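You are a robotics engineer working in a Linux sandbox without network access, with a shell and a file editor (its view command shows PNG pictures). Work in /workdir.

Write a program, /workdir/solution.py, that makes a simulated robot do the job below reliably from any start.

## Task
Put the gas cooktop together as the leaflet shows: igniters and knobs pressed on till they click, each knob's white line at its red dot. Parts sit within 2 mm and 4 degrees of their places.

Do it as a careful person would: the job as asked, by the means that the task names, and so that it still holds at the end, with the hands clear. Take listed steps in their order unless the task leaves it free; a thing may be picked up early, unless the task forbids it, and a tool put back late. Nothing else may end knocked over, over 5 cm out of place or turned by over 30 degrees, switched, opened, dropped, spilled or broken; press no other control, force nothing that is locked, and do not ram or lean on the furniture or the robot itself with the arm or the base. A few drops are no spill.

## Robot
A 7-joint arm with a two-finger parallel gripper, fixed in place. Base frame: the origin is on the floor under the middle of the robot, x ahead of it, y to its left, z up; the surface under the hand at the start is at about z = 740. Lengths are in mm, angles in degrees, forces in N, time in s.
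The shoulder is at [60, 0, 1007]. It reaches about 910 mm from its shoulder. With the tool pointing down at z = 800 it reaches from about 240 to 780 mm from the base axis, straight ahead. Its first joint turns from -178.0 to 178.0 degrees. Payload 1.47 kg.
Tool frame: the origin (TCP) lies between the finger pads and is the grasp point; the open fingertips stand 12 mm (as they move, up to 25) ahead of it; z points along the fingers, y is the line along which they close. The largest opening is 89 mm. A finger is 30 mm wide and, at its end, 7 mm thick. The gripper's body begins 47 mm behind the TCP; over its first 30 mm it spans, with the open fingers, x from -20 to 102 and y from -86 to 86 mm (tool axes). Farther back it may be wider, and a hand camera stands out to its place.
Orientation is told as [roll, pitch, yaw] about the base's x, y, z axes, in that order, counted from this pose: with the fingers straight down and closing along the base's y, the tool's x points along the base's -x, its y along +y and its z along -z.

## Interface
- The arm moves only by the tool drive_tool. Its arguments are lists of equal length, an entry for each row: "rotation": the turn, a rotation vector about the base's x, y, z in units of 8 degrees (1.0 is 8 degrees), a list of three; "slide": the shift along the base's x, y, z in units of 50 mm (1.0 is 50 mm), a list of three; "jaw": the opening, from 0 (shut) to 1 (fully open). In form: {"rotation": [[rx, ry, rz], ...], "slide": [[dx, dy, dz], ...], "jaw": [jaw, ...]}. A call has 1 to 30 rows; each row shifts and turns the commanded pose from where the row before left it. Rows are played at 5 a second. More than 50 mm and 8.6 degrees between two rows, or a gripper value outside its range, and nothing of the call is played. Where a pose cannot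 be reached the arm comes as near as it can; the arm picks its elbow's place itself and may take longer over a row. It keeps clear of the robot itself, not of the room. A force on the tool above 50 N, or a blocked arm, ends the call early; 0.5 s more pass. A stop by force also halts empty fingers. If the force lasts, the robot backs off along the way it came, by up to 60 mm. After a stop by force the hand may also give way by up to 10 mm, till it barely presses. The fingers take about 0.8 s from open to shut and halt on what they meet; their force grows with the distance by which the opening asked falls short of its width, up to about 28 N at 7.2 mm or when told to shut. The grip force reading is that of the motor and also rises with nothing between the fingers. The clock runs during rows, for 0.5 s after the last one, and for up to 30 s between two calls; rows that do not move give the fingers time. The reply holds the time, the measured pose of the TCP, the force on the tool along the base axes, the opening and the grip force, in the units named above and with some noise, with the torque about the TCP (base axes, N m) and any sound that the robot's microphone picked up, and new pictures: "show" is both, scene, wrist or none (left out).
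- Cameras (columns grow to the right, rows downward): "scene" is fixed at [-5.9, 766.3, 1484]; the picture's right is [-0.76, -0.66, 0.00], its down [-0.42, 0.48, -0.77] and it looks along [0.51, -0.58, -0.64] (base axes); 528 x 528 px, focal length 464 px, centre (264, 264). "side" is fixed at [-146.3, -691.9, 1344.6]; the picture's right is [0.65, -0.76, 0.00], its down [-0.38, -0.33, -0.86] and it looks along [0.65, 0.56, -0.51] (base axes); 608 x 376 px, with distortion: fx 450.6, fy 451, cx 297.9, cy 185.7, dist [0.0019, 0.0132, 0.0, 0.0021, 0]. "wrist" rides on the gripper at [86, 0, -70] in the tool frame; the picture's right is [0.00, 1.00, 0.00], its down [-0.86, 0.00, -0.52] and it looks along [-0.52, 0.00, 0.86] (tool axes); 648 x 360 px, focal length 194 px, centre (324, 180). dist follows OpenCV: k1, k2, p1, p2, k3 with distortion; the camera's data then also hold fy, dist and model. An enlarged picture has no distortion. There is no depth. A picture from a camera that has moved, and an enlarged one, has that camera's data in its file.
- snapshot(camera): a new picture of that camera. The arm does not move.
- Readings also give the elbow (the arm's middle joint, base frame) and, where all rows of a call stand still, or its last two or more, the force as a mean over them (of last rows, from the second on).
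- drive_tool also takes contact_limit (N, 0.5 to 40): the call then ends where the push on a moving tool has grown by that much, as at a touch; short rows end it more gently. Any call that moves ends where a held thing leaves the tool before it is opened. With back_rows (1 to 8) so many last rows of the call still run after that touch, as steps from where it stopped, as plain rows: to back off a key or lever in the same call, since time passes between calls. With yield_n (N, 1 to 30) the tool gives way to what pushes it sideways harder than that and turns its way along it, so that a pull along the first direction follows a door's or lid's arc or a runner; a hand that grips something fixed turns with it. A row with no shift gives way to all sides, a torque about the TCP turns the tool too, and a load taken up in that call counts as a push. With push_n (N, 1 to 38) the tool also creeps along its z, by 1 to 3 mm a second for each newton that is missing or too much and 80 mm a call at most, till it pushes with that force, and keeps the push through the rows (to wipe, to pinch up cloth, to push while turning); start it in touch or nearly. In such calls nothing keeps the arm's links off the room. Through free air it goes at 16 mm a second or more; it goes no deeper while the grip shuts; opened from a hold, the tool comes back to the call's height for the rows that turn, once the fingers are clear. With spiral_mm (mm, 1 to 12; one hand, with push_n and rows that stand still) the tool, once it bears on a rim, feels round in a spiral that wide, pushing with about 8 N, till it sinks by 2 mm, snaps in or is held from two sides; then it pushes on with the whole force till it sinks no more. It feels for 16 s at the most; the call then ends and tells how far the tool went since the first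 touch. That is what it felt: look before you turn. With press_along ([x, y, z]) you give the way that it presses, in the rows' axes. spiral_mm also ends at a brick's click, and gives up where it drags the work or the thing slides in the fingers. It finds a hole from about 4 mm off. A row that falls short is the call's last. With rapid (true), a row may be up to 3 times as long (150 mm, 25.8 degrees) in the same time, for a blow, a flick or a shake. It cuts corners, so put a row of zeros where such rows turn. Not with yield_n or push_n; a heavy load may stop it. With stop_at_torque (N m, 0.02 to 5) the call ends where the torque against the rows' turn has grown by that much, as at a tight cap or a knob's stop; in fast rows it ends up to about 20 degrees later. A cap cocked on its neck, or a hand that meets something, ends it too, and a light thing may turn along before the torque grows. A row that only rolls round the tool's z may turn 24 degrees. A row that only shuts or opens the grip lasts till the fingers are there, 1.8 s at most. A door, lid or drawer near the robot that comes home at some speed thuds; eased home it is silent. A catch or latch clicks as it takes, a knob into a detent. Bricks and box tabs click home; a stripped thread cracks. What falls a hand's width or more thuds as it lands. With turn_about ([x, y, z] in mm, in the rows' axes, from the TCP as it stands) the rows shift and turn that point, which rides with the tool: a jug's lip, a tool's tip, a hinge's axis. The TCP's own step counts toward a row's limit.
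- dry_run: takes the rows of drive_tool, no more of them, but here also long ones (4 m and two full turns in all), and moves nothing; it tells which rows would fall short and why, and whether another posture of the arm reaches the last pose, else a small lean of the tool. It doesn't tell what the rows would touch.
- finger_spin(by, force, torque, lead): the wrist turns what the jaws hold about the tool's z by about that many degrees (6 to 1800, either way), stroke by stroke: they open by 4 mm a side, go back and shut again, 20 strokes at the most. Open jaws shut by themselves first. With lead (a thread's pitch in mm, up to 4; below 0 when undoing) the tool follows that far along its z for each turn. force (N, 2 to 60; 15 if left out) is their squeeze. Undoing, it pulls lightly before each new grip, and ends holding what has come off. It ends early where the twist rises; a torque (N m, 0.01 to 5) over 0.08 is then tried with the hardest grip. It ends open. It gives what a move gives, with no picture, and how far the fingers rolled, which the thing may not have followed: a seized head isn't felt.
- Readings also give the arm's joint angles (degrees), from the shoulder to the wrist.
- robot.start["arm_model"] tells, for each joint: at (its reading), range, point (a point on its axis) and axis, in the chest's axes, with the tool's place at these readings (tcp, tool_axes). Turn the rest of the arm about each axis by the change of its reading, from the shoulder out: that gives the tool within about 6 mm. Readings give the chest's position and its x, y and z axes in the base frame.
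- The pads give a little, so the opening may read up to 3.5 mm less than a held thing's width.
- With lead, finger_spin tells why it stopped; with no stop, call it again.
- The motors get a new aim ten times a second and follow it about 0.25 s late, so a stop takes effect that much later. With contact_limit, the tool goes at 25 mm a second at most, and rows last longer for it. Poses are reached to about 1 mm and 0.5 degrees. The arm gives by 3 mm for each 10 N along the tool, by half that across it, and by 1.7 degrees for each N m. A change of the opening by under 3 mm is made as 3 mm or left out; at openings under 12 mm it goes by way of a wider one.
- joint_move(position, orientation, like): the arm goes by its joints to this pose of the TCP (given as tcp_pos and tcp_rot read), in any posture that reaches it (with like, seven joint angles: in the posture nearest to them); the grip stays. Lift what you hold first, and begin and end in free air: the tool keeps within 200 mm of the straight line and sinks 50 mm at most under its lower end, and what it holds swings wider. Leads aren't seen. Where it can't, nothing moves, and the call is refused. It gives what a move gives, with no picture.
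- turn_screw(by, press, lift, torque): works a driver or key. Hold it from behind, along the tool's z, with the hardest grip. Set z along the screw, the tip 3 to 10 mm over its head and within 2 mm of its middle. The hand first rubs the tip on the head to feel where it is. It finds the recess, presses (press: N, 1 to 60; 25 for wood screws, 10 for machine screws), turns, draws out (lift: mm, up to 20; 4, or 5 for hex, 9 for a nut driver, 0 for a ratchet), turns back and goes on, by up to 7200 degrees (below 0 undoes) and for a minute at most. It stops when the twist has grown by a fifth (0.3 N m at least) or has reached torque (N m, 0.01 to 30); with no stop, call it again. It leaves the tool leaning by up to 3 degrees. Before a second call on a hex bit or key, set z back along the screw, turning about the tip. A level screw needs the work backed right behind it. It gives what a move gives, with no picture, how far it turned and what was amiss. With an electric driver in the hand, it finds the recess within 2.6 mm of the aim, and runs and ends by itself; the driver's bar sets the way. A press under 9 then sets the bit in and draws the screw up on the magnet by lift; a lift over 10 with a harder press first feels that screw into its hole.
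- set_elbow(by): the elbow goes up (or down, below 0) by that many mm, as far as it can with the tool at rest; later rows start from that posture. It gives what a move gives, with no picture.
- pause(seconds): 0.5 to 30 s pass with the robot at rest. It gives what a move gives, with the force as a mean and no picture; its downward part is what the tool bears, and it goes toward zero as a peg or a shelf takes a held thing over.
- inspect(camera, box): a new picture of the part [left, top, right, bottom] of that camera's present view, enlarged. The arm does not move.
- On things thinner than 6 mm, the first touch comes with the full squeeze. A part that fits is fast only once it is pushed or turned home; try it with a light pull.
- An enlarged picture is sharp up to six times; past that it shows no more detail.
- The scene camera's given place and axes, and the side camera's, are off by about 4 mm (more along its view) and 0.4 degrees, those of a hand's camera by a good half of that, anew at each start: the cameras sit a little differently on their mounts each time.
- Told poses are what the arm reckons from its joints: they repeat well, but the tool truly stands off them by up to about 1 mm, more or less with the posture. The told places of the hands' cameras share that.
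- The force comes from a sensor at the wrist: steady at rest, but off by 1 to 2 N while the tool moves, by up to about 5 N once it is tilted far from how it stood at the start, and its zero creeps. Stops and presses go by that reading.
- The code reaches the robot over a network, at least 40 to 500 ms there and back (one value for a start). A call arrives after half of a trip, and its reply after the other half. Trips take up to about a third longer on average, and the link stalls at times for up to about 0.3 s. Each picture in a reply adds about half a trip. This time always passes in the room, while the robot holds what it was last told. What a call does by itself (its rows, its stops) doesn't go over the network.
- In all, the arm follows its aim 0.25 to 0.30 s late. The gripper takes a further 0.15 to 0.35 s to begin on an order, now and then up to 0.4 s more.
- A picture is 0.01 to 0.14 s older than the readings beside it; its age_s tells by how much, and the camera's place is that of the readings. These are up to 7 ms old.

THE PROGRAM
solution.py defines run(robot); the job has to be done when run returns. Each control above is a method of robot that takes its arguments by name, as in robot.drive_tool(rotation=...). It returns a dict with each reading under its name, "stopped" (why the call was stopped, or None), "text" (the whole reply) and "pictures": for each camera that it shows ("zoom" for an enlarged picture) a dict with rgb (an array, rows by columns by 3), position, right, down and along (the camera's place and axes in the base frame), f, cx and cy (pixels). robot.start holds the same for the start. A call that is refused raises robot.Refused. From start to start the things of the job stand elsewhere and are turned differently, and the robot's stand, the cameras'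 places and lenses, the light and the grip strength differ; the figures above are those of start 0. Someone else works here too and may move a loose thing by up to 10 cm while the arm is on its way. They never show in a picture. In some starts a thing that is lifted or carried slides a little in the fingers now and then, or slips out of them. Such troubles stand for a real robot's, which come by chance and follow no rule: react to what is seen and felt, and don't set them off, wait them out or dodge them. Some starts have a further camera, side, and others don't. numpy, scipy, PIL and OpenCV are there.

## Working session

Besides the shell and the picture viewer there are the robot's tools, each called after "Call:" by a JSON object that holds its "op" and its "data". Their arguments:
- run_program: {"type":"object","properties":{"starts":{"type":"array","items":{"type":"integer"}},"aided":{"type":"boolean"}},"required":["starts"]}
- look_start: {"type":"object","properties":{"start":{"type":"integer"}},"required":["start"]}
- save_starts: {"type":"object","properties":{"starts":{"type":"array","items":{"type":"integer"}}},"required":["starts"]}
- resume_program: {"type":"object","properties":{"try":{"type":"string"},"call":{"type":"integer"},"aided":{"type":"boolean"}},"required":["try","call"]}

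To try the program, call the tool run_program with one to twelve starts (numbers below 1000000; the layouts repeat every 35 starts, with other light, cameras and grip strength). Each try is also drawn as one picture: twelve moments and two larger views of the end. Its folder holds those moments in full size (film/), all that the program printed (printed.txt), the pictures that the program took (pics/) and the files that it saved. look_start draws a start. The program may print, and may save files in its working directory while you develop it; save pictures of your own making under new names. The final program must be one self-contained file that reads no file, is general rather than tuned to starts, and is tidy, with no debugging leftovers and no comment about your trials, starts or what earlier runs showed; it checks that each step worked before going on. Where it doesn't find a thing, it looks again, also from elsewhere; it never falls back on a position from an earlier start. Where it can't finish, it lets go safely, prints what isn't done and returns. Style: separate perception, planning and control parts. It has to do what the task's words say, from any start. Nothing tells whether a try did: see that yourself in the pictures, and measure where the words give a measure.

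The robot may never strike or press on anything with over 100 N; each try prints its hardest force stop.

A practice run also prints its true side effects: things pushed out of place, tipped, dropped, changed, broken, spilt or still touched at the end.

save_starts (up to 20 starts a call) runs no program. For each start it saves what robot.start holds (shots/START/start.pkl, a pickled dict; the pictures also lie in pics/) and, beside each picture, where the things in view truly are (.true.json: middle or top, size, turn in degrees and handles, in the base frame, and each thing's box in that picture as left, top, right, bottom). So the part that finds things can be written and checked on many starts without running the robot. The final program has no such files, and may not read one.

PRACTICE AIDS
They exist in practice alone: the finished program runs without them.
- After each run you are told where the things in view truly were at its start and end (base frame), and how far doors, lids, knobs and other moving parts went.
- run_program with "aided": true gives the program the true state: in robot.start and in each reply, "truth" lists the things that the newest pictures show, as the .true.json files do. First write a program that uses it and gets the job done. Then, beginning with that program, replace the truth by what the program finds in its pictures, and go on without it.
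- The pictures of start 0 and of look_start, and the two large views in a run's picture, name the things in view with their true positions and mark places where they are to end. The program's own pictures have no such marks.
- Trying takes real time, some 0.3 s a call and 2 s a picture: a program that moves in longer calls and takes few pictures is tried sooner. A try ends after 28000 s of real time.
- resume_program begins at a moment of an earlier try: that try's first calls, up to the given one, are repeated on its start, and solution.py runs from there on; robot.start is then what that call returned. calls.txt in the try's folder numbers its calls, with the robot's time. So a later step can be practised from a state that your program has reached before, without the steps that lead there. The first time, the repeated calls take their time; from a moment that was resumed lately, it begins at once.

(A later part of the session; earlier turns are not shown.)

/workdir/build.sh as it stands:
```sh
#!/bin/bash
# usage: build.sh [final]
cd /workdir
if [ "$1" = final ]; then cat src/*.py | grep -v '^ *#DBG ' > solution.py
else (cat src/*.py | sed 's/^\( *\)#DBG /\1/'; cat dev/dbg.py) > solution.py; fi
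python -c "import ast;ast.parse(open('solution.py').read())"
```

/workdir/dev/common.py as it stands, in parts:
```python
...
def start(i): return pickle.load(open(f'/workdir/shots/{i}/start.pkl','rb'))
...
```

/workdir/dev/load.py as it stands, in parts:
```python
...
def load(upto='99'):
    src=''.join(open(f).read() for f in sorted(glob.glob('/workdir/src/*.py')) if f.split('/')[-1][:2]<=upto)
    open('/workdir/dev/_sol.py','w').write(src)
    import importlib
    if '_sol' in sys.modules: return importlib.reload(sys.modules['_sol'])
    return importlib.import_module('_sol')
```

Call:
{"op": "run_program", "data": {"starts": [118,122,127,121]}}

```text
start 118: the program ran to its end; ended at 290 s after 154 calls; force stops 0; side effects: none; picture: runs/062_start118/film.png
truly, at the start (base frame, mm): large burner base middle [573.0, 391.0, 749.0], turned -117.0 degrees; large burner crown middle [405.0, 447.0, 749.0], turned 41.0 degrees; large burner cap middle [434.0, 337.0, 747.0], turned -90.0 degrees; pan support middle [765.0, 380.0, 766.0], turned 9.0 degrees; knob seal middle [391.0, -71.0, 744.0], turned -114.0 degrees; knob collar middle [421.0, -182.0, 745.0], turned 18.0 degrees; small burner base middle [535.0, -338.0, 749.0], turned -67.0 degrees; small burner crown middle [416.0, -492.0, 749.0], turned -5.0 degrees; small burner cap middle [426.0, -374.0, 747.0], turned 26.0 degrees; pan support middle [715.0, -388.0, 766.0], turned -23.0 degrees; knob seal middle [435.0, -15.0, 744.0], turned -84.0 degrees; knob collar middle [416.0, -282.0, 745.0], turned 174.0 degrees; igniter middle [420.0, 116.0, 744.0], turned 176.0 degrees; burner knob middle [429.0, 263.0, 753.0], turned 51.0 degrees; igniter middle [378.0, -9.0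, 744.0], turned 53.0 degrees; burner knob middle [405.0, 165.0, 753.0], turned 115.0 degrees
truly, at the end (base frame, mm): large burner base middle [573.0, 391.0, 749.0], turned -117.0 degrees; large burner crown middle [405.0, 447.0, 749.0], turned 41.0 degrees; large burner cap middle [434.0, 337.0, 747.0], turned -90.0 degrees; pan support middle [765.0, 380.0, 766.0], turned 9.0 degrees; knob seal middle [391.0, -71.0, 744.0], turned -114.0 degrees; knob collar middle [421.0, -182.0, 745.0], turned 18.0 degrees; small burner base middle [535.0, -338.0, 749.0], turned -67.0 degrees; small burner crown middle [416.0, -492.0, 749.0], turned -5.0 degrees; small burner cap middle [426.0, -374.0, 747.0], turned 26.0 degrees; pan support middle [715.0, -388.0, 766.0], turned -23.0 degrees; knob seal middle [435.0, -15.0, 744.0], turned -84.0 degrees; knob collar middle [416.0, -282.0, 745.0], turned 174.0 degrees; igniter middle [654.0, -48.0, 795.0], turned 100.0 degrees; burner knob middle [429.0, 263.0, 753.0], turned 51.0 degrees; igniter middle [660.0, 142.0, 795.0], turned -75.0 degrees; burner knob middle [405.0, 165.0, 753.0], turned 115.0 degrees
The cooktop is put together.

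start 122: the program ran to its end; ended at 273 s after 154 calls; force stops 0; side effects: none; picture: runs/062_start122/film.png
truly, at the start (base frame, mm): large burner base middle [645.0, -58.0, 749.0], turned -133.0 degrees; large burner crown middle [660.0, 109.0, 749.0], turned -9.0 degrees; large burner cap middle [472.0, 25.0, 747.0], turned 126.0 degrees; pan support middle [793.0, -219.0, 766.0], turned 133.0 degrees; knob seal middle [271.0, -228.0, 744.0], turned -31.0 degrees; knob collar middle [183.0, -333.0, 745.0], turned -59.0 degrees; small burner base middle [29.0, -526.0, 749.0], turned -60.0 degrees; small burner crown middle [43.0, -689.0, 749.0], turned -14.0 degrees; small burner cap middle [130.0, -611.0, 747.0], turned -1.0 degrees; pan support middle [296.0, -811.0, 766.0], turned 112.0 degrees; knob seal middle [240.0, -270.0, 744.0], turned 61.0 degrees; knob collar middle [69.0, -430.0, 745.0], turned 41.0 degrees; igniter middle [323.0, -236.0, 744.0], turned -162.0 degrees; burner knob middle [446.0, -59.0, 753.0], turned -20.0 degrees; igniter middle [301.0, -175.0, 744.0], turned 174.0 degrees; burner knob middle [410.0, -129.0, 753.0], turned 171.0 degrees
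truly, at the end (base frame, mm): large burner base middle [645.0, -58.0, 749.0], turned -133.0 degrees; large burner crown middle [660.0, 109.0, 749.0], turned -9.0 degrees; large burner cap middle [472.0, 25.0, 747.0], turned 126.0 degrees; pan support middle [793.0, -219.0, 766.0], turned 133.0 degrees; knob seal middle [271.0, -228.0, 744.0], turned -31.0 degrees; knob collar middle [183.0, -333.0, 745.0], turned -59.0 degrees; small burner base middle [29.0, -526.0, 749.0], turned -60.0 degrees; small burner crown middle [43.0, -689.0, 749.0], turned -14.0 degrees; small burner cap middle [130.0, -611.0, 747.0], turned -1.0 degrees; pan support middle [296.0, -811.0, 766.0], turned 112.0 degrees; knob seal middle [240.0, -270.0, 744.0], turned 61.0 degrees; knob collar middle [69.0, -430.0, 745.0], turned 41.0 degrees; igniter middle [567.0, -296.0, 795.0], turned 81.0 degrees; burner knob middle [446.0, -59.0, 753.0], turned -20.0 degrees; igniter middle [429.0, -426.0, 795.0], turned -119.0 degrees; burner knob middle [410.0, -129.0, 753.0], turned 171.0 degrees
The cooktop is put together.

start 127: the program ran to its end; ended at 319 s after 144 calls; force stops 0; side effects: none; picture: runs/062_start127/film.png
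truly, at the start (base frame, mm): large burner base middle [561.0, 313.0, 749.0], turned 85.0 degrees; large burner crown middle [426.0, 391.0, 749.0], turned -157.0 degrees; large burner cap middle [420.0, 260.0, 747.0], turned -15.0 degrees; pan support middle [762.0, 357.0, 766.0], turned -130.0 degrees; knob seal middle [332.0, -1.0, 744.0], turned 140.0 degrees; knob collar middle [346.0, -155.0, 745.0], turned -49.0 degrees; small burner base middle [529.0, -387.0, 749.0], turned -65.0 degrees; small burner crown middle [510.0, -504.0, 749.0], turned -24.0 degrees; small burner cap middle [393.0, -549.0, 747.0], turned -24.0 degrees; pan support middle [737.0, -459.0, 766.0], turned 62.0 degrees; knob seal middle [343.0, -69.0, 744.0], turned -21.0 degrees; knob collar middle [370.0, -247.0, 745.0], turned -93.0 degrees; igniter middle [320.0, 22.0, 744.0], turned -10.0 degrees; burner knob middle [370.0, 162.0, 753.0], turned -39.0 degrees; igniter middle [370.0, -13.0, 765.0], turned -90.0 degrees; burner knob middle [367.0, 90.0, 753.0], turned 84.0 degrees
truly, at the end (base frame, mm): large burner base middle [561.0, 313.0, 749.0], turned 85.0 degrees; large burner crown middle [426.0, 391.0, 749.0], turned -157.0 degrees; large burner cap middle [420.0, 260.0, 747.0], turned -15.0 degrees; pan support middle [762.0, 357.0, 766.0], turned -130.0 degrees; knob seal middle [332.0, -2.0, 744.0], turned 141.0 degrees; knob collar middle [346.0, -155.0, 745.0], turned -49.0 degrees; small burner base middle [529.0, -387.0, 749.0], turned -65.0 degrees; small burner crown middle [510.0, -504.0, 749.0], turned -24.0 degrees; small burner cap middle [393.0, -549.0, 747.0], turned -24.0 degrees; pan support middle [737.0, -459.0, 766.0], turned 62.0 degrees;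 knob seal middle [343.0, -69.0, 744.0], turned -21.0 degrees; knob collar middle [370.0, -247.0, 745.0], turned -93.0 degrees; igniter middle [610.0, 92.0, 795.0], turned 27.0 degrees; burner knob middle [370.0, 162.0, 753.0], turned -39.0 degrees; igniter middle [604.0, -98.0, 795.0], turned -100.0 degrees; burner knob middle [367.0, 90.0, 753.0], turned 84.0 degrees
The cooktop is put together.

start 121: the program ran to its end; ended at 306 s after 152 calls; force stops 0; side effects: none; picture: runs/062_start121/film.png
truly, at the start (base frame, mm): large burner base middle [496.0, 386.0, 749.0], turned -103.0 degrees; large burner crown middle [461.0, 503.0, 749.0], turned -93.0 degrees; large burner cap middle [368.0, 493.0, 747.0], turned 122.0 degrees; pan support middle [720.0, 445.0, 766.0], turned 15.0 degrees; knob seal middle [342.0, -20.0, 744.0], turned 150.0 degrees; knob collar middle [363.0, -104.0, 745.0], turned -84.0 degrees; small burner base middle [528.0, -347.0, 749.0], turned 26.0 degrees; small burner crown middle [419.0, -280.0, 749.0], turned -37.0 degrees; small burner cap middle [364.0, -364.0, 747.0], turned -153.0 degrees; pan support middle [751.0, -341.0, 766.0], turned -79.0 degrees; knob seal middle [344.0, -273.0, 744.0], turned -75.0 degrees; knob collar middle [363.0, -185.0, 745.0], turned -101.0 degrees; igniter middle [322.0, 155.0, 744.0], turned -151.0 degrees; burner knob middle [372.0, 358.0, 753.0], turned -159.0 degrees; igniter middle [388.0, -5.0, 744.0], turned 139.0 degrees; burner knob middle [367.0, 219.0, 753.0], turned -123.0 degrees
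truly, at the end (base frame, mm): large burner base middle [496.0, 386.0, 749.0], turned -103.0 degrees; large burner crown middle [461.0, 503.0, 749.0], turned -93.0 degrees; large burner cap middle [368.0, 493.0, 747.0], turned 122.0 degrees; pan support middle [720.0, 445.0, 766.0], turned 15.0 degrees; knob seal middle [342.0, -20.0, 744.0], turned 150.0 degrees; knob collar middle [363.0, -104.0, 745.0], turned -84.0 degrees; small burner base middle [528.0, -347.0, 749.0], turned 26.0 degrees; small burner crown middle [419.0, -280.0, 749.0], turned -37.0 degrees; small burner cap middle [364.0, -364.0, 747.0], turned -153.0 degrees; pan support middle [751.0, -341.0, 766.0], turned -79.0 degrees; knob seal middle [344.0, -273.0, 744.0], turned -75.0 degrees; knob collar middle [363.0, -185.0, 745.0], turned -101.0 degrees; igniter middle [610.0, 192.0, 795.0], turned 99.0 degrees; burner knob middle [372.0, 358.0, 753.0], turned -159.0 degrees; igniter middle [604.0, 2.0, 795.0], turned 119.0 degrees; burner knob middle [367.0, 219.0, 753.0], turned -123.0 degrees
The cooktop is put together.
```

```bash
cd /workdir && grep -h -E "landed|parked|SETBACK|STOP" runs/062_*/out.txt | cut -c1-80; ./build.sh final && python dev/lint.py solution.py; grep -c DBG solution.py; awk 'length>120' solution.py | wc -l; cp solution.py dev/final_v2.py; diff dev/final_v1.py dev/final_v2.py
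```

```text
 71   landed [-0.2  0.4  1.5]
 76   parked 0.85 [ 1.8  0.2 -0.4]
120   landed [0.4 0.2 1.9]
125   parked 0.87 [-2.7 -1.  -1.4]
 70   landed [-0.4 -0.1  1.6]
 75   parked 0.8 [ 1.8  0.1 -0.4]
120   landed [-0.4 -0.   1.3]
125   parked 0.82 [ 3.1 -0.1 -0.3]
 72   landed [ 0.2 -0.7  1.7]
 77   parked 0.87 [ 2.7 -1.5 -0.7]
119   landed [0.8 0.4 2.1]
124   parked 0.85 [-1.2  1.1 -0.5]
 71   landed [ 0.1 -0.5  1.8]
 76   parked 0.84 [-2.5 -0.3 -1.2]
unused arg support_guesses kind
unused arg igniter_guesses kind
unused arg skin spacing
unused arg edges eye
unused arg edges eye
0
0
2188c2188,2191
<         """Lower the held part onto a free place. One that dangles lands on its low end and pivots between the pads."""
---
>         """Lower the held part onto a free place; an igniter stops just short, so as not to be pressed on its side.
> 
>         A part that dangles lands on its low end and pivots between the pads.
>         """
2204c2207
<         arm.touch(shifted(arm.aim, -(20 + kind.swing) * UP))
---
>         arm.touch(shifted(way[0], (2.2 if kind is IGNITER else -7) * UP))
```

Call:
{"op": "run_program", "data": {"starts": [129,130,131,132,133,134,135,136,137,138,139,141]}}

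```text
start 129: the program ran to its end; ended at 943 s after 529 calls; force stops 0; side effects: none; picture: runs/063_start129/film.png
truly, at the start (base frame, mm): large burner base middle [648.0, -62.0, 749.0], turned 169.0 degrees; large burner crown middle [760.0, 21.0, 749.0], turned 26.0 degrees; large burner cap middle [567.0, 70.0, 747.0], turned -84.0 degrees; pan support middle [807.0, -193.0, 766.0], turned -162.0 degrees; knob seal middle [267.0, -212.0, 744.0], turned 89.0 degrees; knob collar middle [187.0, -334.0, 745.0], turned -55.0 degrees; small burner base middle [112.0, -599.0, 749.0], turned -133.0 degrees; small burner crown middle [37.0, -660.0, 749.0], turned -101.0 degrees; small burner cap middle [68.0, -505.0, 747.0], turned -124.0 degrees; pan support middle [284.0, -781.0, 766.0], turned -161.0 degrees; knob seal middle [-41.0, -545.0, 744.0], turned 144.0 degrees; knob collar middle [96.0, -389.0, 745.0], turned 106.0 degrees; igniter middle [349.0, -209.0, 744.0], turned 40.0 degrees; burner knob middle [442.0, -48.0, 753.0], turned -109.0 degrees; igniter middle [346.0, -138.0, 744.0], turned 50.0 degrees; burner knob middle [403.0, -107.0, 753.0], turned 50.0 degrees
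truly, at the end (base frame, mm): large burner base middle [539.0, -267.0, 788.0], turned -136.0 degrees; large burner crown middle [539.0, -267.0, 799.0], turned -4.0 degrees; large burner cap middle [539.0, -266.0, 809.0], turned -124.0 degrees; pan support middle [539.0, -268.0, 805.0], turned 135.0 degrees; knob seal middle [337.0, -554.0, 783.0], turned 50.0 degrees; knob collar middle [253.0, -470.0, 784.0], turned -55.0 degrees; small burner base middle [405.0, -402.0, 788.0], turned -135.0 degrees; small burner crown middle [405.0, -402.0, 799.0], turned -51.0 degrees; small burner cap middle [405.0, -402.0, 809.0], turned -84.0 degrees; pan support middle [405.0, -402.0, 805.0], turned 135.0 degrees; knob seal middle [253.0, -469.0, 783.0], turned -175.0 degrees; knob collar middle [337.0, -554.0, 784.0], turned 126.0 degrees; burner knob middle [337.0, -554.0, 802.0], turned -135.0 degrees; burner knob middle [252.0, -469.0, 802.0], turned -135.0 degrees; gas cooktop middle [433.0, -373.0, 770.0], turned -135.0 degrees; cooktop leaflet middle [588.0, -599.0, 873.0], turned -136.0 degrees
large burner cap: the fingers did not get hold of it
The cooktop is put together.

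start 130: the program ran to its end; ended at 1022 s after 551 calls; force stops 0; side effects: none; picture: runs/063_start130/film.png
truly, at the start (base frame, mm): large burner base middle [533.0, 372.0, 749.0], turned -101.0 degrees; large burner crown middle [482.0, 501.0, 749.0], turned 114.0 degrees; large burner cap middle [377.0, 367.0, 747.0], turned -134.0 degrees; pan support middle [746.0, 447.0, 766.0], turned -2.0 degrees; knob seal middle [389.0, 11.0, 744.0], turned 160.0 degrees; knob collar middle [368.0, -69.0, 745.0], turned 50.0 degrees; small burner base middle [491.0, -320.0, 749.0], turned -155.0 degrees; small burner crown middle [506.0, -437.0, 749.0], turned -45.0 degrees; small burner cap middle [381.0, -449.0, 747.0], turned -68.0 degrees; pan support middle [715.0, -325.0, 766.0], turned 102.0 degrees; knob seal middle [320.0, -1.0, 744.0], turned 0.0 degrees; knob collar middle [374.0, -157.0, 745.0], turned -8.0 degrees; igniter middle [348.0, 66.0, 744.0], turned 179.0 degrees; burner knob middle [368.0, 282.0, 753.0], turned -55.0 degrees; igniter middle [396.0, 94.0, 744.0], turned -56.0 degrees; burner knob middle [377.0, 186.0, 753.0], turned -117.0 degrees
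truly, at the end (base frame, mm): large burner base middle [570.0, 192.0, 788.0], turned -90.0 degrees; large burner crown middle [570.0, 192.0, 799.0], turned 84.0 degrees; large burner cap middle [570.0, 192.0, 809.0], turned -164.0 degrees; pan support middle [571.0, 192.0, 805.0], turned 90.0 degrees; knob seal middle [630.0, -153.0, 783.0], turned 150.0 degrees; knob collar middle [511.0, -153.0, 784.0], turned 40.0 degrees; small burner base middle [571.0, 1.0, 788.0], turned -90.0 degrees; small burner crown middle [571.0, 1.0, 799.0], turned -5.0 degrees; small burner cap middle [571.0, 1.0, 809.0], turned -18.0 degrees; pan support middle [570.0, 2.0, 805.0], turned 90.0 degrees; knob seal middle [510.0, -153.0, 783.0], turned -20.0 degrees; knob collar middle [631.0, -153.0, 784.0], turned 2.0 degrees; igniter middle [610.0, 192.0, 795.0], turned 68.0 degrees; burner knob middle [630.0, -153.0, 802.0], turned -90.0 degrees; burner knob middle [510.0, -153.0, 802.0], turned -90.0 degrees; gas cooktop middle [570.0, 42.0, 770.0], turned -90.0 degrees
igniter: it does not lie as it was laid
igniter: it does not lie as it was laid
The cooktop is put together.

start 131: the program ran to its end; ended at 767 s after 302 calls; force stops 0; side effects: ck igniter1 on the floor; picture: runs/063_start131/film.png
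truly, at the start (base frame, mm): large burner base middle [503.0, 280.0, 749.0], turned -113.0 degrees; large burner crown middle [516.0, 406.0, 749.0], turned 156.0 degrees; large burner cap middle [349.0, 373.0, 747.0], turned 158.0 degrees; pan support middle [770.0, 327.0, 766.0], turned 139.0 degrees; knob seal middle [369.0, -98.0, 744.0], turned -62.0 degrees; knob collar middle [359.0, -208.0, 745.0], turned 10.0 degrees; small burner base middle [512.0, -437.0, 749.0], turned 59.0 degrees; small burner crown middle [486.0, -567.0, 749.0], turned -82.0 degrees; small burner cap middle [360.0, -471.0, 747.0], turned -164.0 degrees; pan support middle [699.0, -433.0, 766.0], turned -82.0 degrees; knob seal middle [322.0, 72.0, 744.0], turned -152.0 degrees; knob collar middle [355.0, -336.0, 745.0], turned -90.0 degrees; igniter middle [370.0, 32.0, 765.0], turned -90.0 degrees; burner knob middle [364.0, 192.0, 753.0], turned 162.0 degrees; igniter middle [334.0, -39.0, 744.0], turned 38.0 degrees; burner knob middle [388.0, 115.0, 753.0], turned -171.0 degrees
truly, at the end (base frame, mm): large burner base middle [503.0, 280.0, 749.0], turned -113.0 degrees; large burner crown middle [516.0, 406.0, 749.0], turned 156.0 degrees; large burner cap middle [349.0, 373.0, 747.0], turned 158.0 degrees; pan support middle [770.0, 327.0, 766.0], turned 139.0 degrees; knob seal middle [369.0, -98.0, 744.0], turned -62.0 degrees; knob collar middle [359.0, -208.0, 745.0], turned 10.0 degrees; small burner base middle [512.0, -437.0, 749.0], turned 59.0 degrees; small burner crown middle [486.0, -567.0, 749.0], turned -82.0 degrees; small burner cap middle [360.0, -471.0, 747.0], turned -164.0 degrees; pan support middle [699.0, -433.0, 766.0], turned -82.0 degrees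; knob seal middle [322.0, 72.0, 744.0], turned -152.0 degrees; knob collar middle [355.0, -336.0, 745.0], turned -90.0 degrees; igniter middle [610.0, 92.0, 795.0], turned -90.0 degrees; burner knob middle [364.0, 192.0, 753.0], turned 162.0 degrees; igniter middle [201.0, -42.0, 5.0], turned -50.0 degrees; burner knob middle [388.0, 115.0, 753.0], turned -171.0 degrees
igniter: the fingers did not get hold of it
igniter: the arm did not get where it was sent
Stopped: no igniter is to be seen. Not fitted: igniter, large burner base, small burner base, large burner crown, small burner crown, large burner cap, small burner cap, knob seal, knob seal, knob collar, knob collar, burner knob, burner knob, pan support, pan support.

start 132: the program ran to its end; ended at 1314 s after 602 calls; force stops 0; side effects: none; picture: runs/063_start132/film.png
truly, at the start (base frame, mm): large burner base middle [477.0, 381.0, 749.0], turned 24.0 degrees; large burner crown middle [400.0, 526.0, 749.0], turned 100.0 degrees; large burner cap middle [504.0, 530.0, 747.0], turned -92.0 degrees; pan support middle [766.0, 420.0, 766.0], turned 13.0 degrees; knob seal middle [341.0, -31.0, 744.0], turned 155.0 degrees; knob collar middle [360.0, -112.0, 745.0], turned 170.0 degrees; small burner base middle [465.0, -342.0, 749.0], turned -86.0 degrees; small burner crown middle [449.0, -462.0, 749.0], turned -154.0 degrees; small burner cap middle [362.0, -322.0, 747.0], turned 127.0 degrees; pan support middle [754.0, -347.0, 766.0], turned 60.0 degrees; knob seal middle [392.0, 44.0, 744.0], turned 84.0 degrees; knob collar middle [378.0, -234.0, 745.0], turned 8.0 degrees; igniter middle [391.0, 91.0, 744.0], turned -90.0 degrees; burner knob middle [343.0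, 289.0, 753.0], turned -176.0 degrees; igniter middle [359.0, 168.0, 744.0], turned -175.0 degrees; burner knob middle [374.0, 220.0, 753.0], turned -154.0 degrees
truly, at the end (base frame, mm): large burner base middle [571.0, 191.0, 788.0], turned -90.0 degrees; large burner crown middle [571.0, 192.0, 799.0], turned 56.0 degrees; large burner cap middle [570.0, 192.0, 809.0], turned -125.0 degrees; pan support middle [571.0, 191.0, 805.0], turned 0.0 degrees; knob seal middle [511.0, -153.0, 783.0], turned 148.0 degrees; knob collar middle [630.0, -154.0, 784.0], turned 180.0 degrees; small burner base middle [571.0, 2.0, 788.0], turned -90.0 degrees; small burner crown middle [571.0, 2.0, 799.0], turned -104.0 degrees; small burner cap middle [571.0, 2.0, 809.0], turned 177.0 degrees; pan support middle [570.0, 1.0, 805.0], turned 90.0 degrees; knob seal middle [630.0, -154.0, 783.0], turned 125.0 degrees; knob collar middle [511.0, -153.0, 784.0], turned 28.0 degrees; igniter middle [604.0, 2.0, 795.0], turned 99.0 degrees; burner knob middle [510.0, -153.0, 802.0], turned -90.0 degrees; igniter middle [610.0, 192.0, 795.0], turned 57.0 degrees; burner knob middle [630.0, -153.0, 802.0], turned -90.0 degrees
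large burner cap: it slipped out of the fingers
pan support: it has slid too far in the fingers
pan support: it does not look right
The cooktop is put together.

start 133: the program ran to its end; ended at 906 s after 524 calls; force stops 0; side effects: none; picture: runs/063_start133/film.png
truly, at the start (base frame, mm): large burner base middle [622.0, -76.0, 749.0], turned 180.0 degrees; large burner crown middle [725.0, 18.0, 749.0], turned 152.0 degrees; large burner cap middle [559.0, 67.0, 747.0], turned 92.0 degrees; pan support middle [820.0, -207.0, 766.0], turned 120.0 degrees; knob seal middle [108.0, -499.0, 744.0], turned 20.0 degrees; knob collar middle [175.0, -335.0, 745.0], turned -140.0 degrees; small burner base middle [185.0, -642.0, 749.0], turned -43.0 degrees; small burner crown middle [64.0, -630.0, 749.0], turned -43.0 degrees; small burner cap middle [40.0, -533.0, 747.0], turned 108.0 degrees; pan support middle [278.0, -758.0, 766.0], turned 45.0 degrees; knob seal middle [261.0, -283.0, 744.0], turned 43.0 degrees; knob collar middle [95.0, -413.0, 745.0], turned 108.0 degrees; igniter middle [378.0, -187.0, 744.0], turned -131.0 degrees; burner knob middle [495.0, -19.0, 753.0], turned -178.0 degrees; igniter middle [284.0, -209.0, 744.0], turned -91.0 degrees; burner knob middle [458.0, -82.0, 753.0], turned -150.0 degrees
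truly, at the end (base frame, mm): large burner base middle [539.0, -268.0, 788.0], turned -136.0 degrees; large burner crown middle [539.0, -268.0, 799.0], turned 125.0 degrees; large burner cap middle [539.0, -267.0, 809.0], turned 62.0 degrees; pan support middle [539.0, -267.0, 805.0], turned -135.0 degrees; knob seal middle [337.0, -554.0, 783.0], turned 38.0 degrees; knob collar middle [253.0, -469.0, 784.0], turned -125.0 degrees; small burner base middle [405.0, -402.0, 788.0], turned -135.0 degrees; small burner crown middle [405.0, -402.0, 799.0], turned -3.0 degrees; small burner cap middle [405.0, -401.0, 809.0], turned 159.0 degrees; pan support middle [405.0, -403.0, 805.0], turned 45.0 degrees; knob seal middle [252.0, -469.0, 783.0], turned 30.0 degrees; knob collar middle [337.0, -554.0, 784.0], turned 128.0 degrees; igniter middle [567.0, -296.0, 795.0], turned 74.0 degrees; burner knob middle [337.0, -554.0, 802.0], turned -135.0 degrees; igniter middle [429.0, -426.0, 795.0], turned -69.0 degrees; burner knob middle [252.0, -469.0, 802.0], turned -135.0 degrees
pan support: it slipped out of the fingers
The cooktop is put together.

start 134: the program ran to its end; ended at 1149 s after 532 calls; force stops 0; side effects: none; picture: runs/063_start134/film.png
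truly, at the start (base frame, mm): large burner base middle [126.0, 558.0, 749.0], turned 113.0 degrees; large burner crown middle [12.0, 625.0, 749.0], turned -75.0 degrees; large burner cap middle [16.0, 489.0, 747.0], turned -51.0 degrees; pan support middle [303.0, 754.0, 766.0], turned 67.0 degrees; knob seal middle [220.0, 252.0, 744.0], turned 167.0 degrees; knob collar middle [417.0, 91.0, 745.0], turned -127.0 degrees; small burner base middle [619.0, 7.0, 749.0], turned 101.0 degrees; small burner crown middle [758.0, -4.0, 749.0], turned -44.0 degrees; small burner cap middle [558.0, -89.0, 747.0], turned -138.0 degrees; pan support middle [782.0, 187.0, 766.0], turned 142.0 degrees; knob seal middle [343.0, 147.0, 744.0], turned 99.0 degrees; knob collar middle [497.0, 38.0, 745.0], turned -43.0 degrees; igniter middle [208.0, 309.0, 744.0], turned -135.0 degrees; burner knob middle [91.0, 431.0, 753.0], turned 75.0 degrees; igniter middle [259.0, 306.0, 744.0], turned -97.0 degrees; burner knob middle [132.0, 362.0, 753.0], turned -111.0 degrees
truly, at the end (base frame, mm): large burner base middle [338.0, 468.0, 788.0], turned -45.0 degrees; large burner crown middle [339.0, 469.0, 799.0], turned -116.0 degrees; large burner cap middle [339.0, 468.0, 809.0], turned -91.0 degrees; pan support middle [473.0, 334.0, 805.0], turned -45.0 degrees; knob seal middle [625.0, 267.0, 783.0], turned 147.0 degrees; knob collar middle [624.0, 267.0, 784.0], turned -117.0 degrees; small burner base middle [473.0, 335.0, 788.0], turned -45.0 degrees; small burner crown middle [473.0, 334.0, 799.0], turned -15.0 degrees; small burner cap middle [472.0, 334.0, 809.0], turned -88.0 degrees; pan support middle [339.0, 468.0, 805.0], turned 135.0 degrees; knob seal middle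 [540.0, 182.0, 783.0], turned 100.0 degrees; knob collar middle [540.0, 182.0, 784.0], turned -23.0 degrees; igniter middle [496.0, 358.0, 795.0], turned -53.0 degrees; burner knob middle [540.0, 182.0, 802.0], turned -45.0 degrees; burner knob middle [624.0, 267.0, 802.0], turned -45.0 degrees; gas cooktop middle [444.0, 362.0, 770.0], turned -45.0 degrees
The cooktop is put together.

start 135: the program ran to its end; ended at 1023 s after 522 calls; force stops 0; side effects: none; picture: runs/063_start135/film.png
truly, at the start (base frame, mm): large burner base middle [512.0, 342.0, 749.0], turned -97.0 degrees; large burner crown middle [580.0, 466.0, 749.0], turned 28.0 degrees; large burner cap middle [390.0, 392.0, 747.0], turned 126.0 degrees; pan support middle [779.0, 398.0, 766.0], turned -71.0 degrees; knob seal middle [386.0, -283.0, 744.0], turned -145.0 degrees; knob collar middle [380.0, -192.0, 745.0], turned -87.0 degrees; small burner base middle [572.0, -382.0, 749.0], turned -34.0 degrees; small burner crown middle [519.0, -500.0, 749.0], turned 133.0 degrees; small burner cap middle [386.0, -412.0, 747.0], turned -35.0 degrees; pan support middle [751.0, -421.0, 766.0], turned 9.0 degrees; knob seal middle [382.0, -102.0, 744.0], turned 43.0 degrees; knob collar middle [365.0, -20.0, 745.0], turned -144.0 degrees; igniter middle [335.0, 73.0, 744.0], turned -141.0 degrees; burner knob middle [414.0, 298.0, 753.0], turned 158.0 degrees; igniter middle [342.0, 19.0, 744.0], turned -122.0 degrees; burner knob middle [348.0, 132.0, 753.0], turned 46.0 degrees
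truly, at the end (base frame, mm): large burner base middle [571.0, 142.0, 788.0], turned -89.0 degrees; large burner crown middle [571.0, 142.0, 799.0], turned 8.0 degrees; large burner cap middle [571.0, 142.0, 809.0], turned 96.0 degrees; pan support middle [571.0, 142.0, 805.0], turned 0.0 degrees; knob seal middle [511.0, -203.0, 783.0], turned -125.0 degrees; knob collar middle [631.0, -203.0, 784.0], turned -77.0 degrees; small burner base middle [571.0, -48.0, 788.0], turned -90.0 degrees; small burner crown middle [570.0, -48.0, 799.0], turned 172.0 degrees; small burner cap middle [570.0, -48.0, 809.0], turned 5.0 degrees; pan support middle [570.0, -48.0, 805.0], turned -90.0 degrees; knob seal middle [630.0, -203.0, 783.0], turned 42.0 degrees; knob collar middle [511.0, -203.0, 784.0], turned 136.0 degrees; igniter middle [610.0, 142.0, 795.0], turned 77.0 degrees; burner knob middle [630.0, -203.0, 802.0], turned -90.0 degrees; igniter middle [604.0, -48.0, 795.0], turned -69.0 degrees; burner knob middle [510.0, -203.0, 802.0], turned -90.0 degrees
The cooktop is put together.

start 136: the program ran to its end; ended at 937 s after 533 calls; force stops 0; side effects: none; picture: runs/063_start136/film.png
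truly, at the start (base frame, mm): large burner base middle [643.0, -147.0, 749.0], turned -131.0 degrees; large burner crown middle [675.0, -27.0, 749.0], turned 129.0 degrees; large burner cap middle [501.0, -14.0, 747.0], turned 61.0 degrees; pan support middle [846.0, -274.0, 766.0], turned -105.0 degrees; knob seal middle [263.0, -281.0, 744.0], turned -79.0 degrees; knob collar middle [183.0, -310.0, 745.0], turned -180.0 degrees; small burner base middle [93.0, -607.0, 749.0], turned -105.0 degrees; small burner crown middle [-63.0, -591.0, 749.0], turned -24.0 degrees; small burner cap middle [-20.0, -528.0, 747.0], turned -131.0 degrees; pan support middle [212.0, -761.0, 766.0], turned -120.0 degrees; knob seal middle [139.0, -376.0, 744.0], turned -139.0 degrees; knob collar middle [70.0, -461.0, 745.0], turned -140.0 degrees; igniter middle [335.0, -160.0, 744.0], turned 95.0 degrees; burner knob middle [524.0, -104.0, 753.0], turned 30.0 degrees; igniter middle [302.0, -185.0, 744.0], turned 146.0 degrees; burner knob middle [416.0, -120.0, 753.0], turned -180.0 degrees
truly, at the end (base frame, mm): large burner base middle [503.0, -304.0, 788.0], turned -135.0 degrees; large burner crown middle [504.0, -303.0, 799.0], turned 99.0 degrees; large burner cap middle [504.0, -303.0, 809.0], turned 32.0 degrees; pan support middle [369.0, -438.0, 805.0], turned 135.0 degrees; knob seal middle [302.0, -590.0, 783.0], turned -19.0 degrees; knob collar middle [302.0, -589.0, 784.0], turned 180.0 degrees; small burner base middle [369.0, -437.0, 788.0], turned -135.0 degrees; small burner crown middle [369.0, -437.0, 799.0], turned 26.0 degrees; small burner cap middle [370.0, -438.0, 809.0], turned -91.0 degrees; pan support middle [504.0, -303.0, 805.0], turned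 45.0 degrees; knob seal middle [218.0, -505.0, 783.0], turned -139.0 degrees; knob collar middle [217.0, -504.0, 784.0], turned -130.0 degrees; igniter middle [532.0, -331.0, 795.0], turned 60.0 degrees; burner knob middle [302.0, -589.0, 802.0], turned -135.0 degrees; igniter middle [393.0, -461.0, 795.0], turned -50.0 degrees; burner knob middle [217.0, -504.0, 802.0], turned -135.0 degrees
The cooktop is put together.

start 137: the program ran to its end; ended at 1044 s after 562 calls; force stops 0; side effects: none; picture: runs/063_start137/film.png
truly, at the start (base frame, mm): large burner base middle [141.0, 541.0, 749.0], turned -53.0 degrees; large burner crown middle [34.0, 463.0, 749.0], turned -44.0 degrees; large burner cap middle [177.0, 694.0, 747.0], turned 69.0 degrees; pan support middle [323.0, 793.0, 766.0], turned 19.0 degrees; knob seal middle [212.0, 250.0, 744.0], turned -41.0 degrees; knob collar middle [419.0, 113.0, 745.0], turned -118.0 degrees; small burner base middle [616.0, 57.0, 749.0], turned -36.0 degrees; small burner crown middle [669.0, -77.0, 749.0], turned -110.0 degrees; small burner cap middle [776.0, 101.0, 747.0], turned 46.0 degrees; pan support middle [855.0, 250.0, 766.0], turned 54.0 degrees; knob seal middle [374.0, 175.0, 744.0], turned 55.0 degrees; knob collar middle [309.0, 201.0, 745.0], turned -169.0 degrees; igniter middle [181.0, 376.0, 744.0], turned 70.0 degrees; burner knob middle [112.0, 394.0, 753.0], turned -172.0 degrees; igniter middle [254.0, 232.0, 744.0], turned 100.0 degrees; burner knob middle [151.0, 329.0, 753.0], turned 35.0 degrees
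truly, at the end (base frame, mm): large burner base middle [338.0, 468.0, 788.0], turned -44.0 degrees; large burner crown middle [338.0, 468.0, 799.0], turned -84.0 degrees; large burner cap middle [337.0, 469.0, 809.0], turned 39.0 degrees; pan support middle [473.0, 334.0, 805.0], turned -45.0 degrees; knob seal middle [625.0, 266.0, 783.0], turned -65.0 degrees; knob collar middle [625.0, 267.0, 784.0], turned -108.0 degrees; small burner base middle [473.0, 334.0, 788.0], turned -45.0 degrees; small burner crown middle [473.0, 334.0, 799.0], turned -71.0 degrees; small burner cap middle [473.0, 334.0, 809.0], turned 76.0 degrees; pan support middle [338.0, 469.0, 805.0], turned 45.0 degrees; knob seal middle [540.0, 181.0, 783.0], turned 60.0 degrees; knob collar middle [540.0, 181.0, 784.0], turned 121.0 degrees; burner knob middle [624.0, 267.0, 802.0], turned -45.0 degrees; burner knob middle [540.0, 182.0, 802.0], turned -45.0 degrees; gas cooktop middle [444.0, 362.0, 770.0], turned -45.0 degrees; cooktop leaflet middle [617.0, 572.0, 873.0], turned -46.0 degrees
pan support: it has slid too far in the fingers
pan support: there was no room to grip it
The cooktop is put together.

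start 138: the program ran to its end; ended at 933 s after 524 calls; force stops 0; side effects: none; picture: runs/063_start138/film.png
truly, at the start (base frame, mm): large burner base middle [493.0, 424.0, 749.0], turned -100.0 degrees; large burner crown middle [473.0, 537.0, 749.0], turned -155.0 degrees; large burner cap middle [372.0, 505.0, 747.0], turned 29.0 degrees; pan support middle [729.0, 421.0, 766.0], turned -15.0 degrees; knob seal middle [395.0, 10.0, 744.0], turned 79.0 degrees; knob collar middle [365.0, -69.0, 745.0], turned -99.0 degrees; small burner base middle [525.0, -312.0, 749.0], turned -78.0 degrees; small burner crown middle [516.0, -451.0, 749.0], turned -70.0 degrees; small burner cap middle [372.0, -323.0, 747.0], turned 34.0 degrees; pan support middle [729.0, -343.0, 766.0], turned 71.0 degrees; knob seal middle [342.0, -4.0, 744.0], turned 51.0 degrees; knob collar middle [349.0, -222.0, 745.0], turned 39.0 degrees; igniter middle [395.0, 157.0, 744.0], turned 125.0 degrees; burner knob middle [384.0, 310.0, 753.0], turned 53.0 degrees; igniter middle [403.0, 64.0, 744.0], turned -92.0 degrees; burner knob middle [369.0, 233.0, 753.0], turned 59.0 degrees
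truly, at the end (base frame, mm): large burner base middle [571.0, 192.0, 788.0], turned -90.0 degrees; large burner crown middle [571.0, 192.0, 799.0], turned 175.0 degrees; large burner cap middle [571.0, 192.0, 809.0], turned -11.0 degrees; pan support middle [570.0, 192.0, 805.0], turned 0.0 degrees; knob seal middle [510.0, -153.0, 783.0], turned 59.0 degrees; knob collar middle [511.0, -153.0, 784.0], turned -109.0 degrees; small burner base middle [570.0, 2.0, 788.0], turned -90.0 degrees; small burner crown middle [570.0, 2.0, 799.0], turned -30.0 degrees; small burner cap middle [570.0, 2.0, 809.0], turned 84.0 degrees; pan support middle [570.0, 2.0, 805.0], turned 90.0 degrees; knob seal middle [630.0, -153.0, 783.0], turned 25.0 degrees; knob collar middle [631.0, -153.0, 784.0], turned 59.0 degrees; igniter middle [604.0, 2.0, 795.0], turned -2.0 degrees; burner knob middle [630.0, -153.0, 802.0], turned -90.0 degrees; igniter middle [610.0, 192.0, 795.0], turned 47.0 degrees; burner knob middle [510.0, -153.0, 802.0], turned -90.0 degrees
igniter: it does not lie as it was laid
small burner base: it no longer shows where it lay
The cooktop is put together.

start 139: the program ran to its end; ended at 1008 s after 532 calls; force stops 0; side effects: none; picture: runs/063_start139/film.png
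truly, at the start (base frame, mm): large burner base middle [475.0, 389.0, 749.0], turned -79.0 degrees; large burner crown middle [520.0, 502.0, 749.0], turned -180.0 degrees; large burner cap middle [355.0, 411.0, 747.0], turned 89.0 degrees; pan support middle [691.0, 385.0, 766.0], turned -120.0 degrees; knob seal middle [365.0, -219.0, 744.0], turned 73.0 degrees; knob collar middle [374.0, -40.0, 745.0], turned -84.0 degrees; small burner base middle [564.0, -457.0, 749.0], turned -29.0 degrees; small burner crown middle [578.0, -343.0, 749.0], turned 171.0 degrees; small burner cap middle [453.0, -397.0, 747.0], turned -175.0 degrees; pan support middle [726.0, -377.0, 766.0], turned -2.0 degrees; knob seal middle [448.0, -323.0, 744.0], turned -14.0 degrees; knob collar middle [366.0, -393.0, 745.0], turned -33.0 degrees; igniter middle [379.0, 232.0, 744.0], turned 97.0 degrees; burner knob middle [354.0, 306.0, 753.0], turned 59.0 degrees; igniter middle [329.0, 64.0, 744.0], turned 145.0 degrees; burner knob middle [375.0, 134.0, 753.0], turned -153.0 degrees
truly, at the end (base frame, mm): large burner base middle [571.0, 141.0, 788.0], turned -90.0 degrees; large burner crown middle [570.0, 142.0, 799.0], turned 153.0 degrees; large burner cap middle [570.0, 142.0, 809.0], turned 56.0 degrees; pan support middle [570.0, 142.0, 805.0], turned -180.0 degrees; knob seal middle [630.0, -203.0, 783.0], turned 94.0 degrees; knob collar middle [510.0, -204.0, 784.0], turned -104.0 degrees; small burner base middle [570.0, -48.0, 788.0], turned -90.0 degrees; small burner crown middle [570.0, -48.0, 799.0], turned -169.0 degrees; small burner cap middle [569.0, -48.0, 809.0], turned -135.0 degrees; pan support middle [571.0, -48.0, 805.0], turned 0.0 degrees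; knob seal middle [510.0, -203.0, 783.0], turned 9.0 degrees; knob collar middle [630.0, -203.0, 784.0], turned -3.0 degrees; igniter middle [610.0, 142.0, 795.0], turned 51.0 degrees; burner knob middle [510.0, -203.0, 802.0], turned -90.0 degrees; igniter middle [604.0, -48.0, 795.0], turned -39.0 degrees; burner knob middle [630.0, -203.0, 802.0], turned -90.0 degrees
The cooktop is put together.

start 141: the program ran to its end; ended at 998 s after 562 calls; force stops 0; side effects: none; picture: runs/063_start141/film.png
truly, at the start (base frame, mm): large burner base middle [586.0, -36.0, 749.0], turned 130.0 degrees; large burner crown middle [780.0, -28.0, 749.0], turned -81.0 degrees; large burner cap middle [687.0, 33.0, 747.0], turned 116.0 degrees; pan support middle [839.0, -224.0, 766.0], turned 86.0 degrees; knob seal middle [208.0, -314.0, 744.0], turned 114.0 degrees; knob collar middle [32.0, -670.0, 745.0], turned -132.0 degrees; small burner base middle [130.0, -606.0, 749.0], turned -155.0 degrees; small burner crown middle [-65.0, -541.0, 749.0], turned 163.0 degrees; small burner cap middle [64.0, -503.0, 747.0], turned 72.0 degrees; pan support middle [293.0, -787.0, 766.0], turned 78.0 degrees; knob seal middle [104.0, -447.0, 744.0], turned 69.0 degrees; knob collar middle [154.0, -362.0, 745.0], turned 69.0 degrees; igniter middle [359.0, -202.0, 744.0], turned -146.0 degrees; burner knob middle [470.0, -77.0, 753.0], turned -48.0 degrees; igniter middle [237.0, -280.0, 744.0], turned -90.0 degrees; burner knob middle [410.0, -105.0, 753.0], turned 158.0 degrees
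truly, at the end (base frame, mm): large burner base middle [540.0, -268.0, 788.0], turned -135.0 degrees; large burner crown middle [539.0, -267.0, 799.0], turned -101.0 degrees; large burner cap middle [539.0, -267.0, 809.0], turned 86.0 degrees; pan support middle [539.0, -267.0, 805.0], turned 135.0 degrees; knob seal middle [253.0, -469.0, 783.0], turned 115.0 degrees; knob collar middle [338.0, -555.0, 784.0], turned -97.0 degrees; small burner base middle [405.0, -402.0, 788.0], turned -135.0 degrees; small burner crown middle [405.0, -402.0, 799.0], turned -136.0 degrees; small burner cap middle [405.0, -402.0, 809.0], turned 118.0 degrees; pan support middle [404.0, -401.0, 805.0], turned 45.0 degrees; knob seal middle [337.0, -554.0, 783.0], turned 89.0 degrees; knob collar middle [253.0, -469.0, 784.0], turned 79.0 degrees; burner knob middle [337.0, -554.0, 802.0], turned -135.0 degrees; igniter middle [567.0, -296.0, 795.0], turned 1.0 degrees; burner knob middle [252.0, -469.0, 802.0], turned -134.0 degrees; gas cooktop middle [433.0, -373.0, 770.0], turned -135.0 degrees
small burner cap: it slipped out of the fingers
burner knob: the fingers did not get hold of it
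pan support: it slipped out of the fingers
The cooktop is put together.
```

```bash
cd /workdir && cmp solution.py dev/final_v2.py && python - <<'E'
L=[l.split() for l in open('/workdir/runs/063_start131/calls.txt')]
c={'drive_tool':'d','pause':'p','inspect':'I','snapshot':'S','joint_move':'j'}
t0=0;out=''
for n,t,_,k in L[:175]:
    if int(n)>=56 and k=='drive_tool': out+=f'{n}:{float(t)-t0:.1f} '
    elif int(n)>=56 and k=='inspect': out+=f'\n{n}I({t}) '
    elif int(n)>=56 and k!='pause': out+=c[k]+' '
    t0=float(t)
print(out)
E
ls runs/063_start131/pics/*.png | sed 's/.*\///' | sed -n 15,50p | tr '\n' ' '
```

```text
56:5.8 j j 
60I(126.2) 61:1.8 62:3.6 63:2.6 64:2.0 65:2.2 66:2.2 67:2.0 68:2.5 69:2.8 j j 
73I(152.1) 74:2.5 j j 77:2.1 j j j j 
83I(165.5) 84:6.4 j j 
88I(176.0) 89:1.8 90:3.5 91:2.2 92:2.2 93:4.5 94:1.4 
96I(193.0) S 98:1.7 99:3.4 100:1.2 101:1.1 102:1.2 103:1.9 104:2.0 105:2.1 106:2.7 j 
109I(214.9) j 
112I(217.8) j 
115I(220.7) j 
118I(225.0) j 
121I(228.9) j 
124I(231.8) j 
127I(235.5) 128:30.8 j 
131I(269.3) 132:2.0 j 
135I(274.1) 136:14.7 j 138:2.4 
140I(294.2) 141:3.0 142:2.7 j j 145:2.8 j 
148I(308.0) 149:14.8 150:2.4 j 
153I(328.2) 154:2.2 
156I(331.8) 157:17.2 
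159I(350.4) 160:2.7 
162I(354.6) 163:15.9 
165I(371.9) 166:2.0 
168I(375.3) 169:15.8 
171I(392.5) 172:2.2 
174I(396.1) 175:16.5 
056_zoom.png 059_zoom.png 063_zoom.png 068_zoom.png 074_zoom.png 090_zoom.png 102_zoom.png 108_zoom.png 118_zoom.png 119_wrist.png 133_zoom.png 136_zoom.png 139_zoom.png 143_zoom.png 146_zoom.png 149_zoom.png 152_zoom.png 157_zoom.png 161_zoom.png 167_zoom.png 176_zoom.png 182_zoom.png 185_zoom.png 189_zoom.png 192_zoom.png 196_zoom.png 199_zoom.png 203_zoom.png 206_zoom.png 210_zoom.png 213_zoom.png 216_zoom.png 222_zoom.png 225_zoom.png 229_zoom.png 232_zoom.png 
```

```bash
cd /workdir && python - <<'E'
from PIL import Image, ImageDraw
import json
fs=['059','063','068','074','090','102']
W,H=648,360
im=Image.new('RGB',(3*W,2*H))
for i,f in enumerate(fs):
    p=Image.open(f'runs/063_start131/pics/{f}_zoom.png').convert('RGB').resize((W,H)); j=json.load(open(f'runs/063_start131/pics/{f}_zoom.json'))
    ImageDraw.Draw(p).text((3,3),f+' '+str(j['position']),fill=(255,255,0)); im.paste(p,(i%3*W,i//3*H))
im.resize((1458,540)).save('/tmp/a.png')
E
cat > solution.py <<'E'
def run(robot):
    print({k: v for k, v in robot.start.items() if k in ('stopped', 'clock', 'tcp_pos', 'tcp_rot', 'contact_force', 'gripper_width', 'heard', 'joint angles')})
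E
```

```text
(no output)
```

View /tmp/a.png

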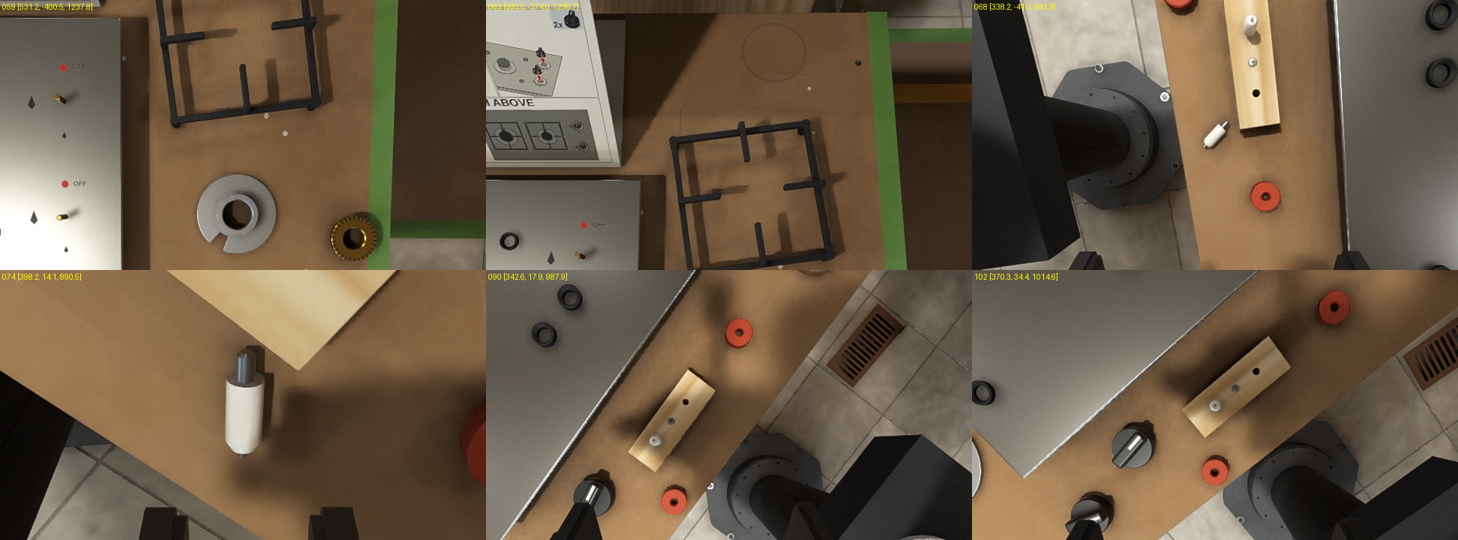

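Call:
{"op": "resume_program", "data": {"try": "063_start131", "call": 63}}

```text
start 131: the program ran to its end; ended at 134 s after 0 calls; force stops 0; side effects: ck igniter1 on the floor; picture: runs/064_start131/film.png
truly, at the start (base frame, mm): large burner base middle [503.0, 280.0, 749.0], turned -113.0 degrees; large burner crown middle [516.0, 406.0, 749.0], turned 156.0 degrees; large burner cap middle [349.0, 373.0, 747.0], turned 158.0 degrees; pan support middle [770.0, 327.0, 766.0], turned 139.0 degrees; knob seal middle [369.0, -98.0, 744.0], turned -62.0 degrees; knob collar middle [359.0, -208.0, 745.0], turned 10.0 degrees; small burner base middle [512.0, -437.0, 749.0], turned 59.0 degrees; small burner crown middle [486.0, -567.0, 749.0], turned -82.0 degrees; small burner cap middle [360.0, -471.0, 747.0], turned -164.0 degrees; pan support middle [699.0, -433.0, 766.0], turned -82.0 degrees; knob seal middle [322.0, 72.0, 744.0], turned -152.0 degrees; knob collar middle [355.0, -336.0, 745.0], turned -90.0 degrees; igniter middle [370.0, 32.0, 765.0], turned -90.0 degrees; burner knob middle [364.0, 192.0, 753.0], turned 162.0 degrees; igniter middle [334.0, -39.0, 744.0], turned 38.0 degrees; burner knob middle [388.0, 115.0, 753.0], turned -171.0 degrees
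truly, at the end (base frame, mm): large burner base middle [503.0, 280.0, 749.0], turned -113.0 degrees; large burner crown middle [516.0, 406.0, 749.0], turned 156.0 degrees; large burner cap middle [349.0, 373.0, 747.0], turned 158.0 degrees; pan support middle [770.0, 327.0, 766.0], turned 139.0 degrees; knob seal middle [369.0, -98.0, 744.0], turned -62.0 degrees; knob collar middle [359.0, -208.0, 745.0], turned 10.0 degrees; small burner base middle [512.0, -437.0, 749.0], turned 59.0 degrees; small burner crown middle [486.0, -567.0, 749.0], turned -82.0 degrees; small burner cap middle [360.0, -471.0, 747.0], turned -164.0 degrees; pan support middle [699.0, -433.0, 766.0], turned -82.0 degrees; knob seal middle [322.0, 72.0, 744.0], turned -152.0 degrees; knob collar middle [355.0, -336.0, 745.0], turned -90.0 degrees; igniter middle [370.0, 32.0, 765.0], turned -90.0 degrees; burner knob middle [364.0, 192.0, 753.0], turned 162.0 degrees; igniter middle [201.0, -42.0, 5.0], turned -50.0 degrees; burner knob middle [388.0, 115.0, 753.0], turned -171.0 degrees
{'stopped': "stopped in row 9: the force on the tool changed by as much as was asked; the commanded pose now lies on the row's line, as far along as the tool got", 'clock': 134.2, 'tcp_pos': [331.1, -42.5, 765.8], 'tcp_rot': [0.0, -0.1, -142.1], 'contact_force': [0.3, -0.1, 0.1], 'gripper_width': 20.8, 'joint angles': [-8.6, -9.4, -0.3, 168.4, -0.3, 21.1, -46.6]}
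```

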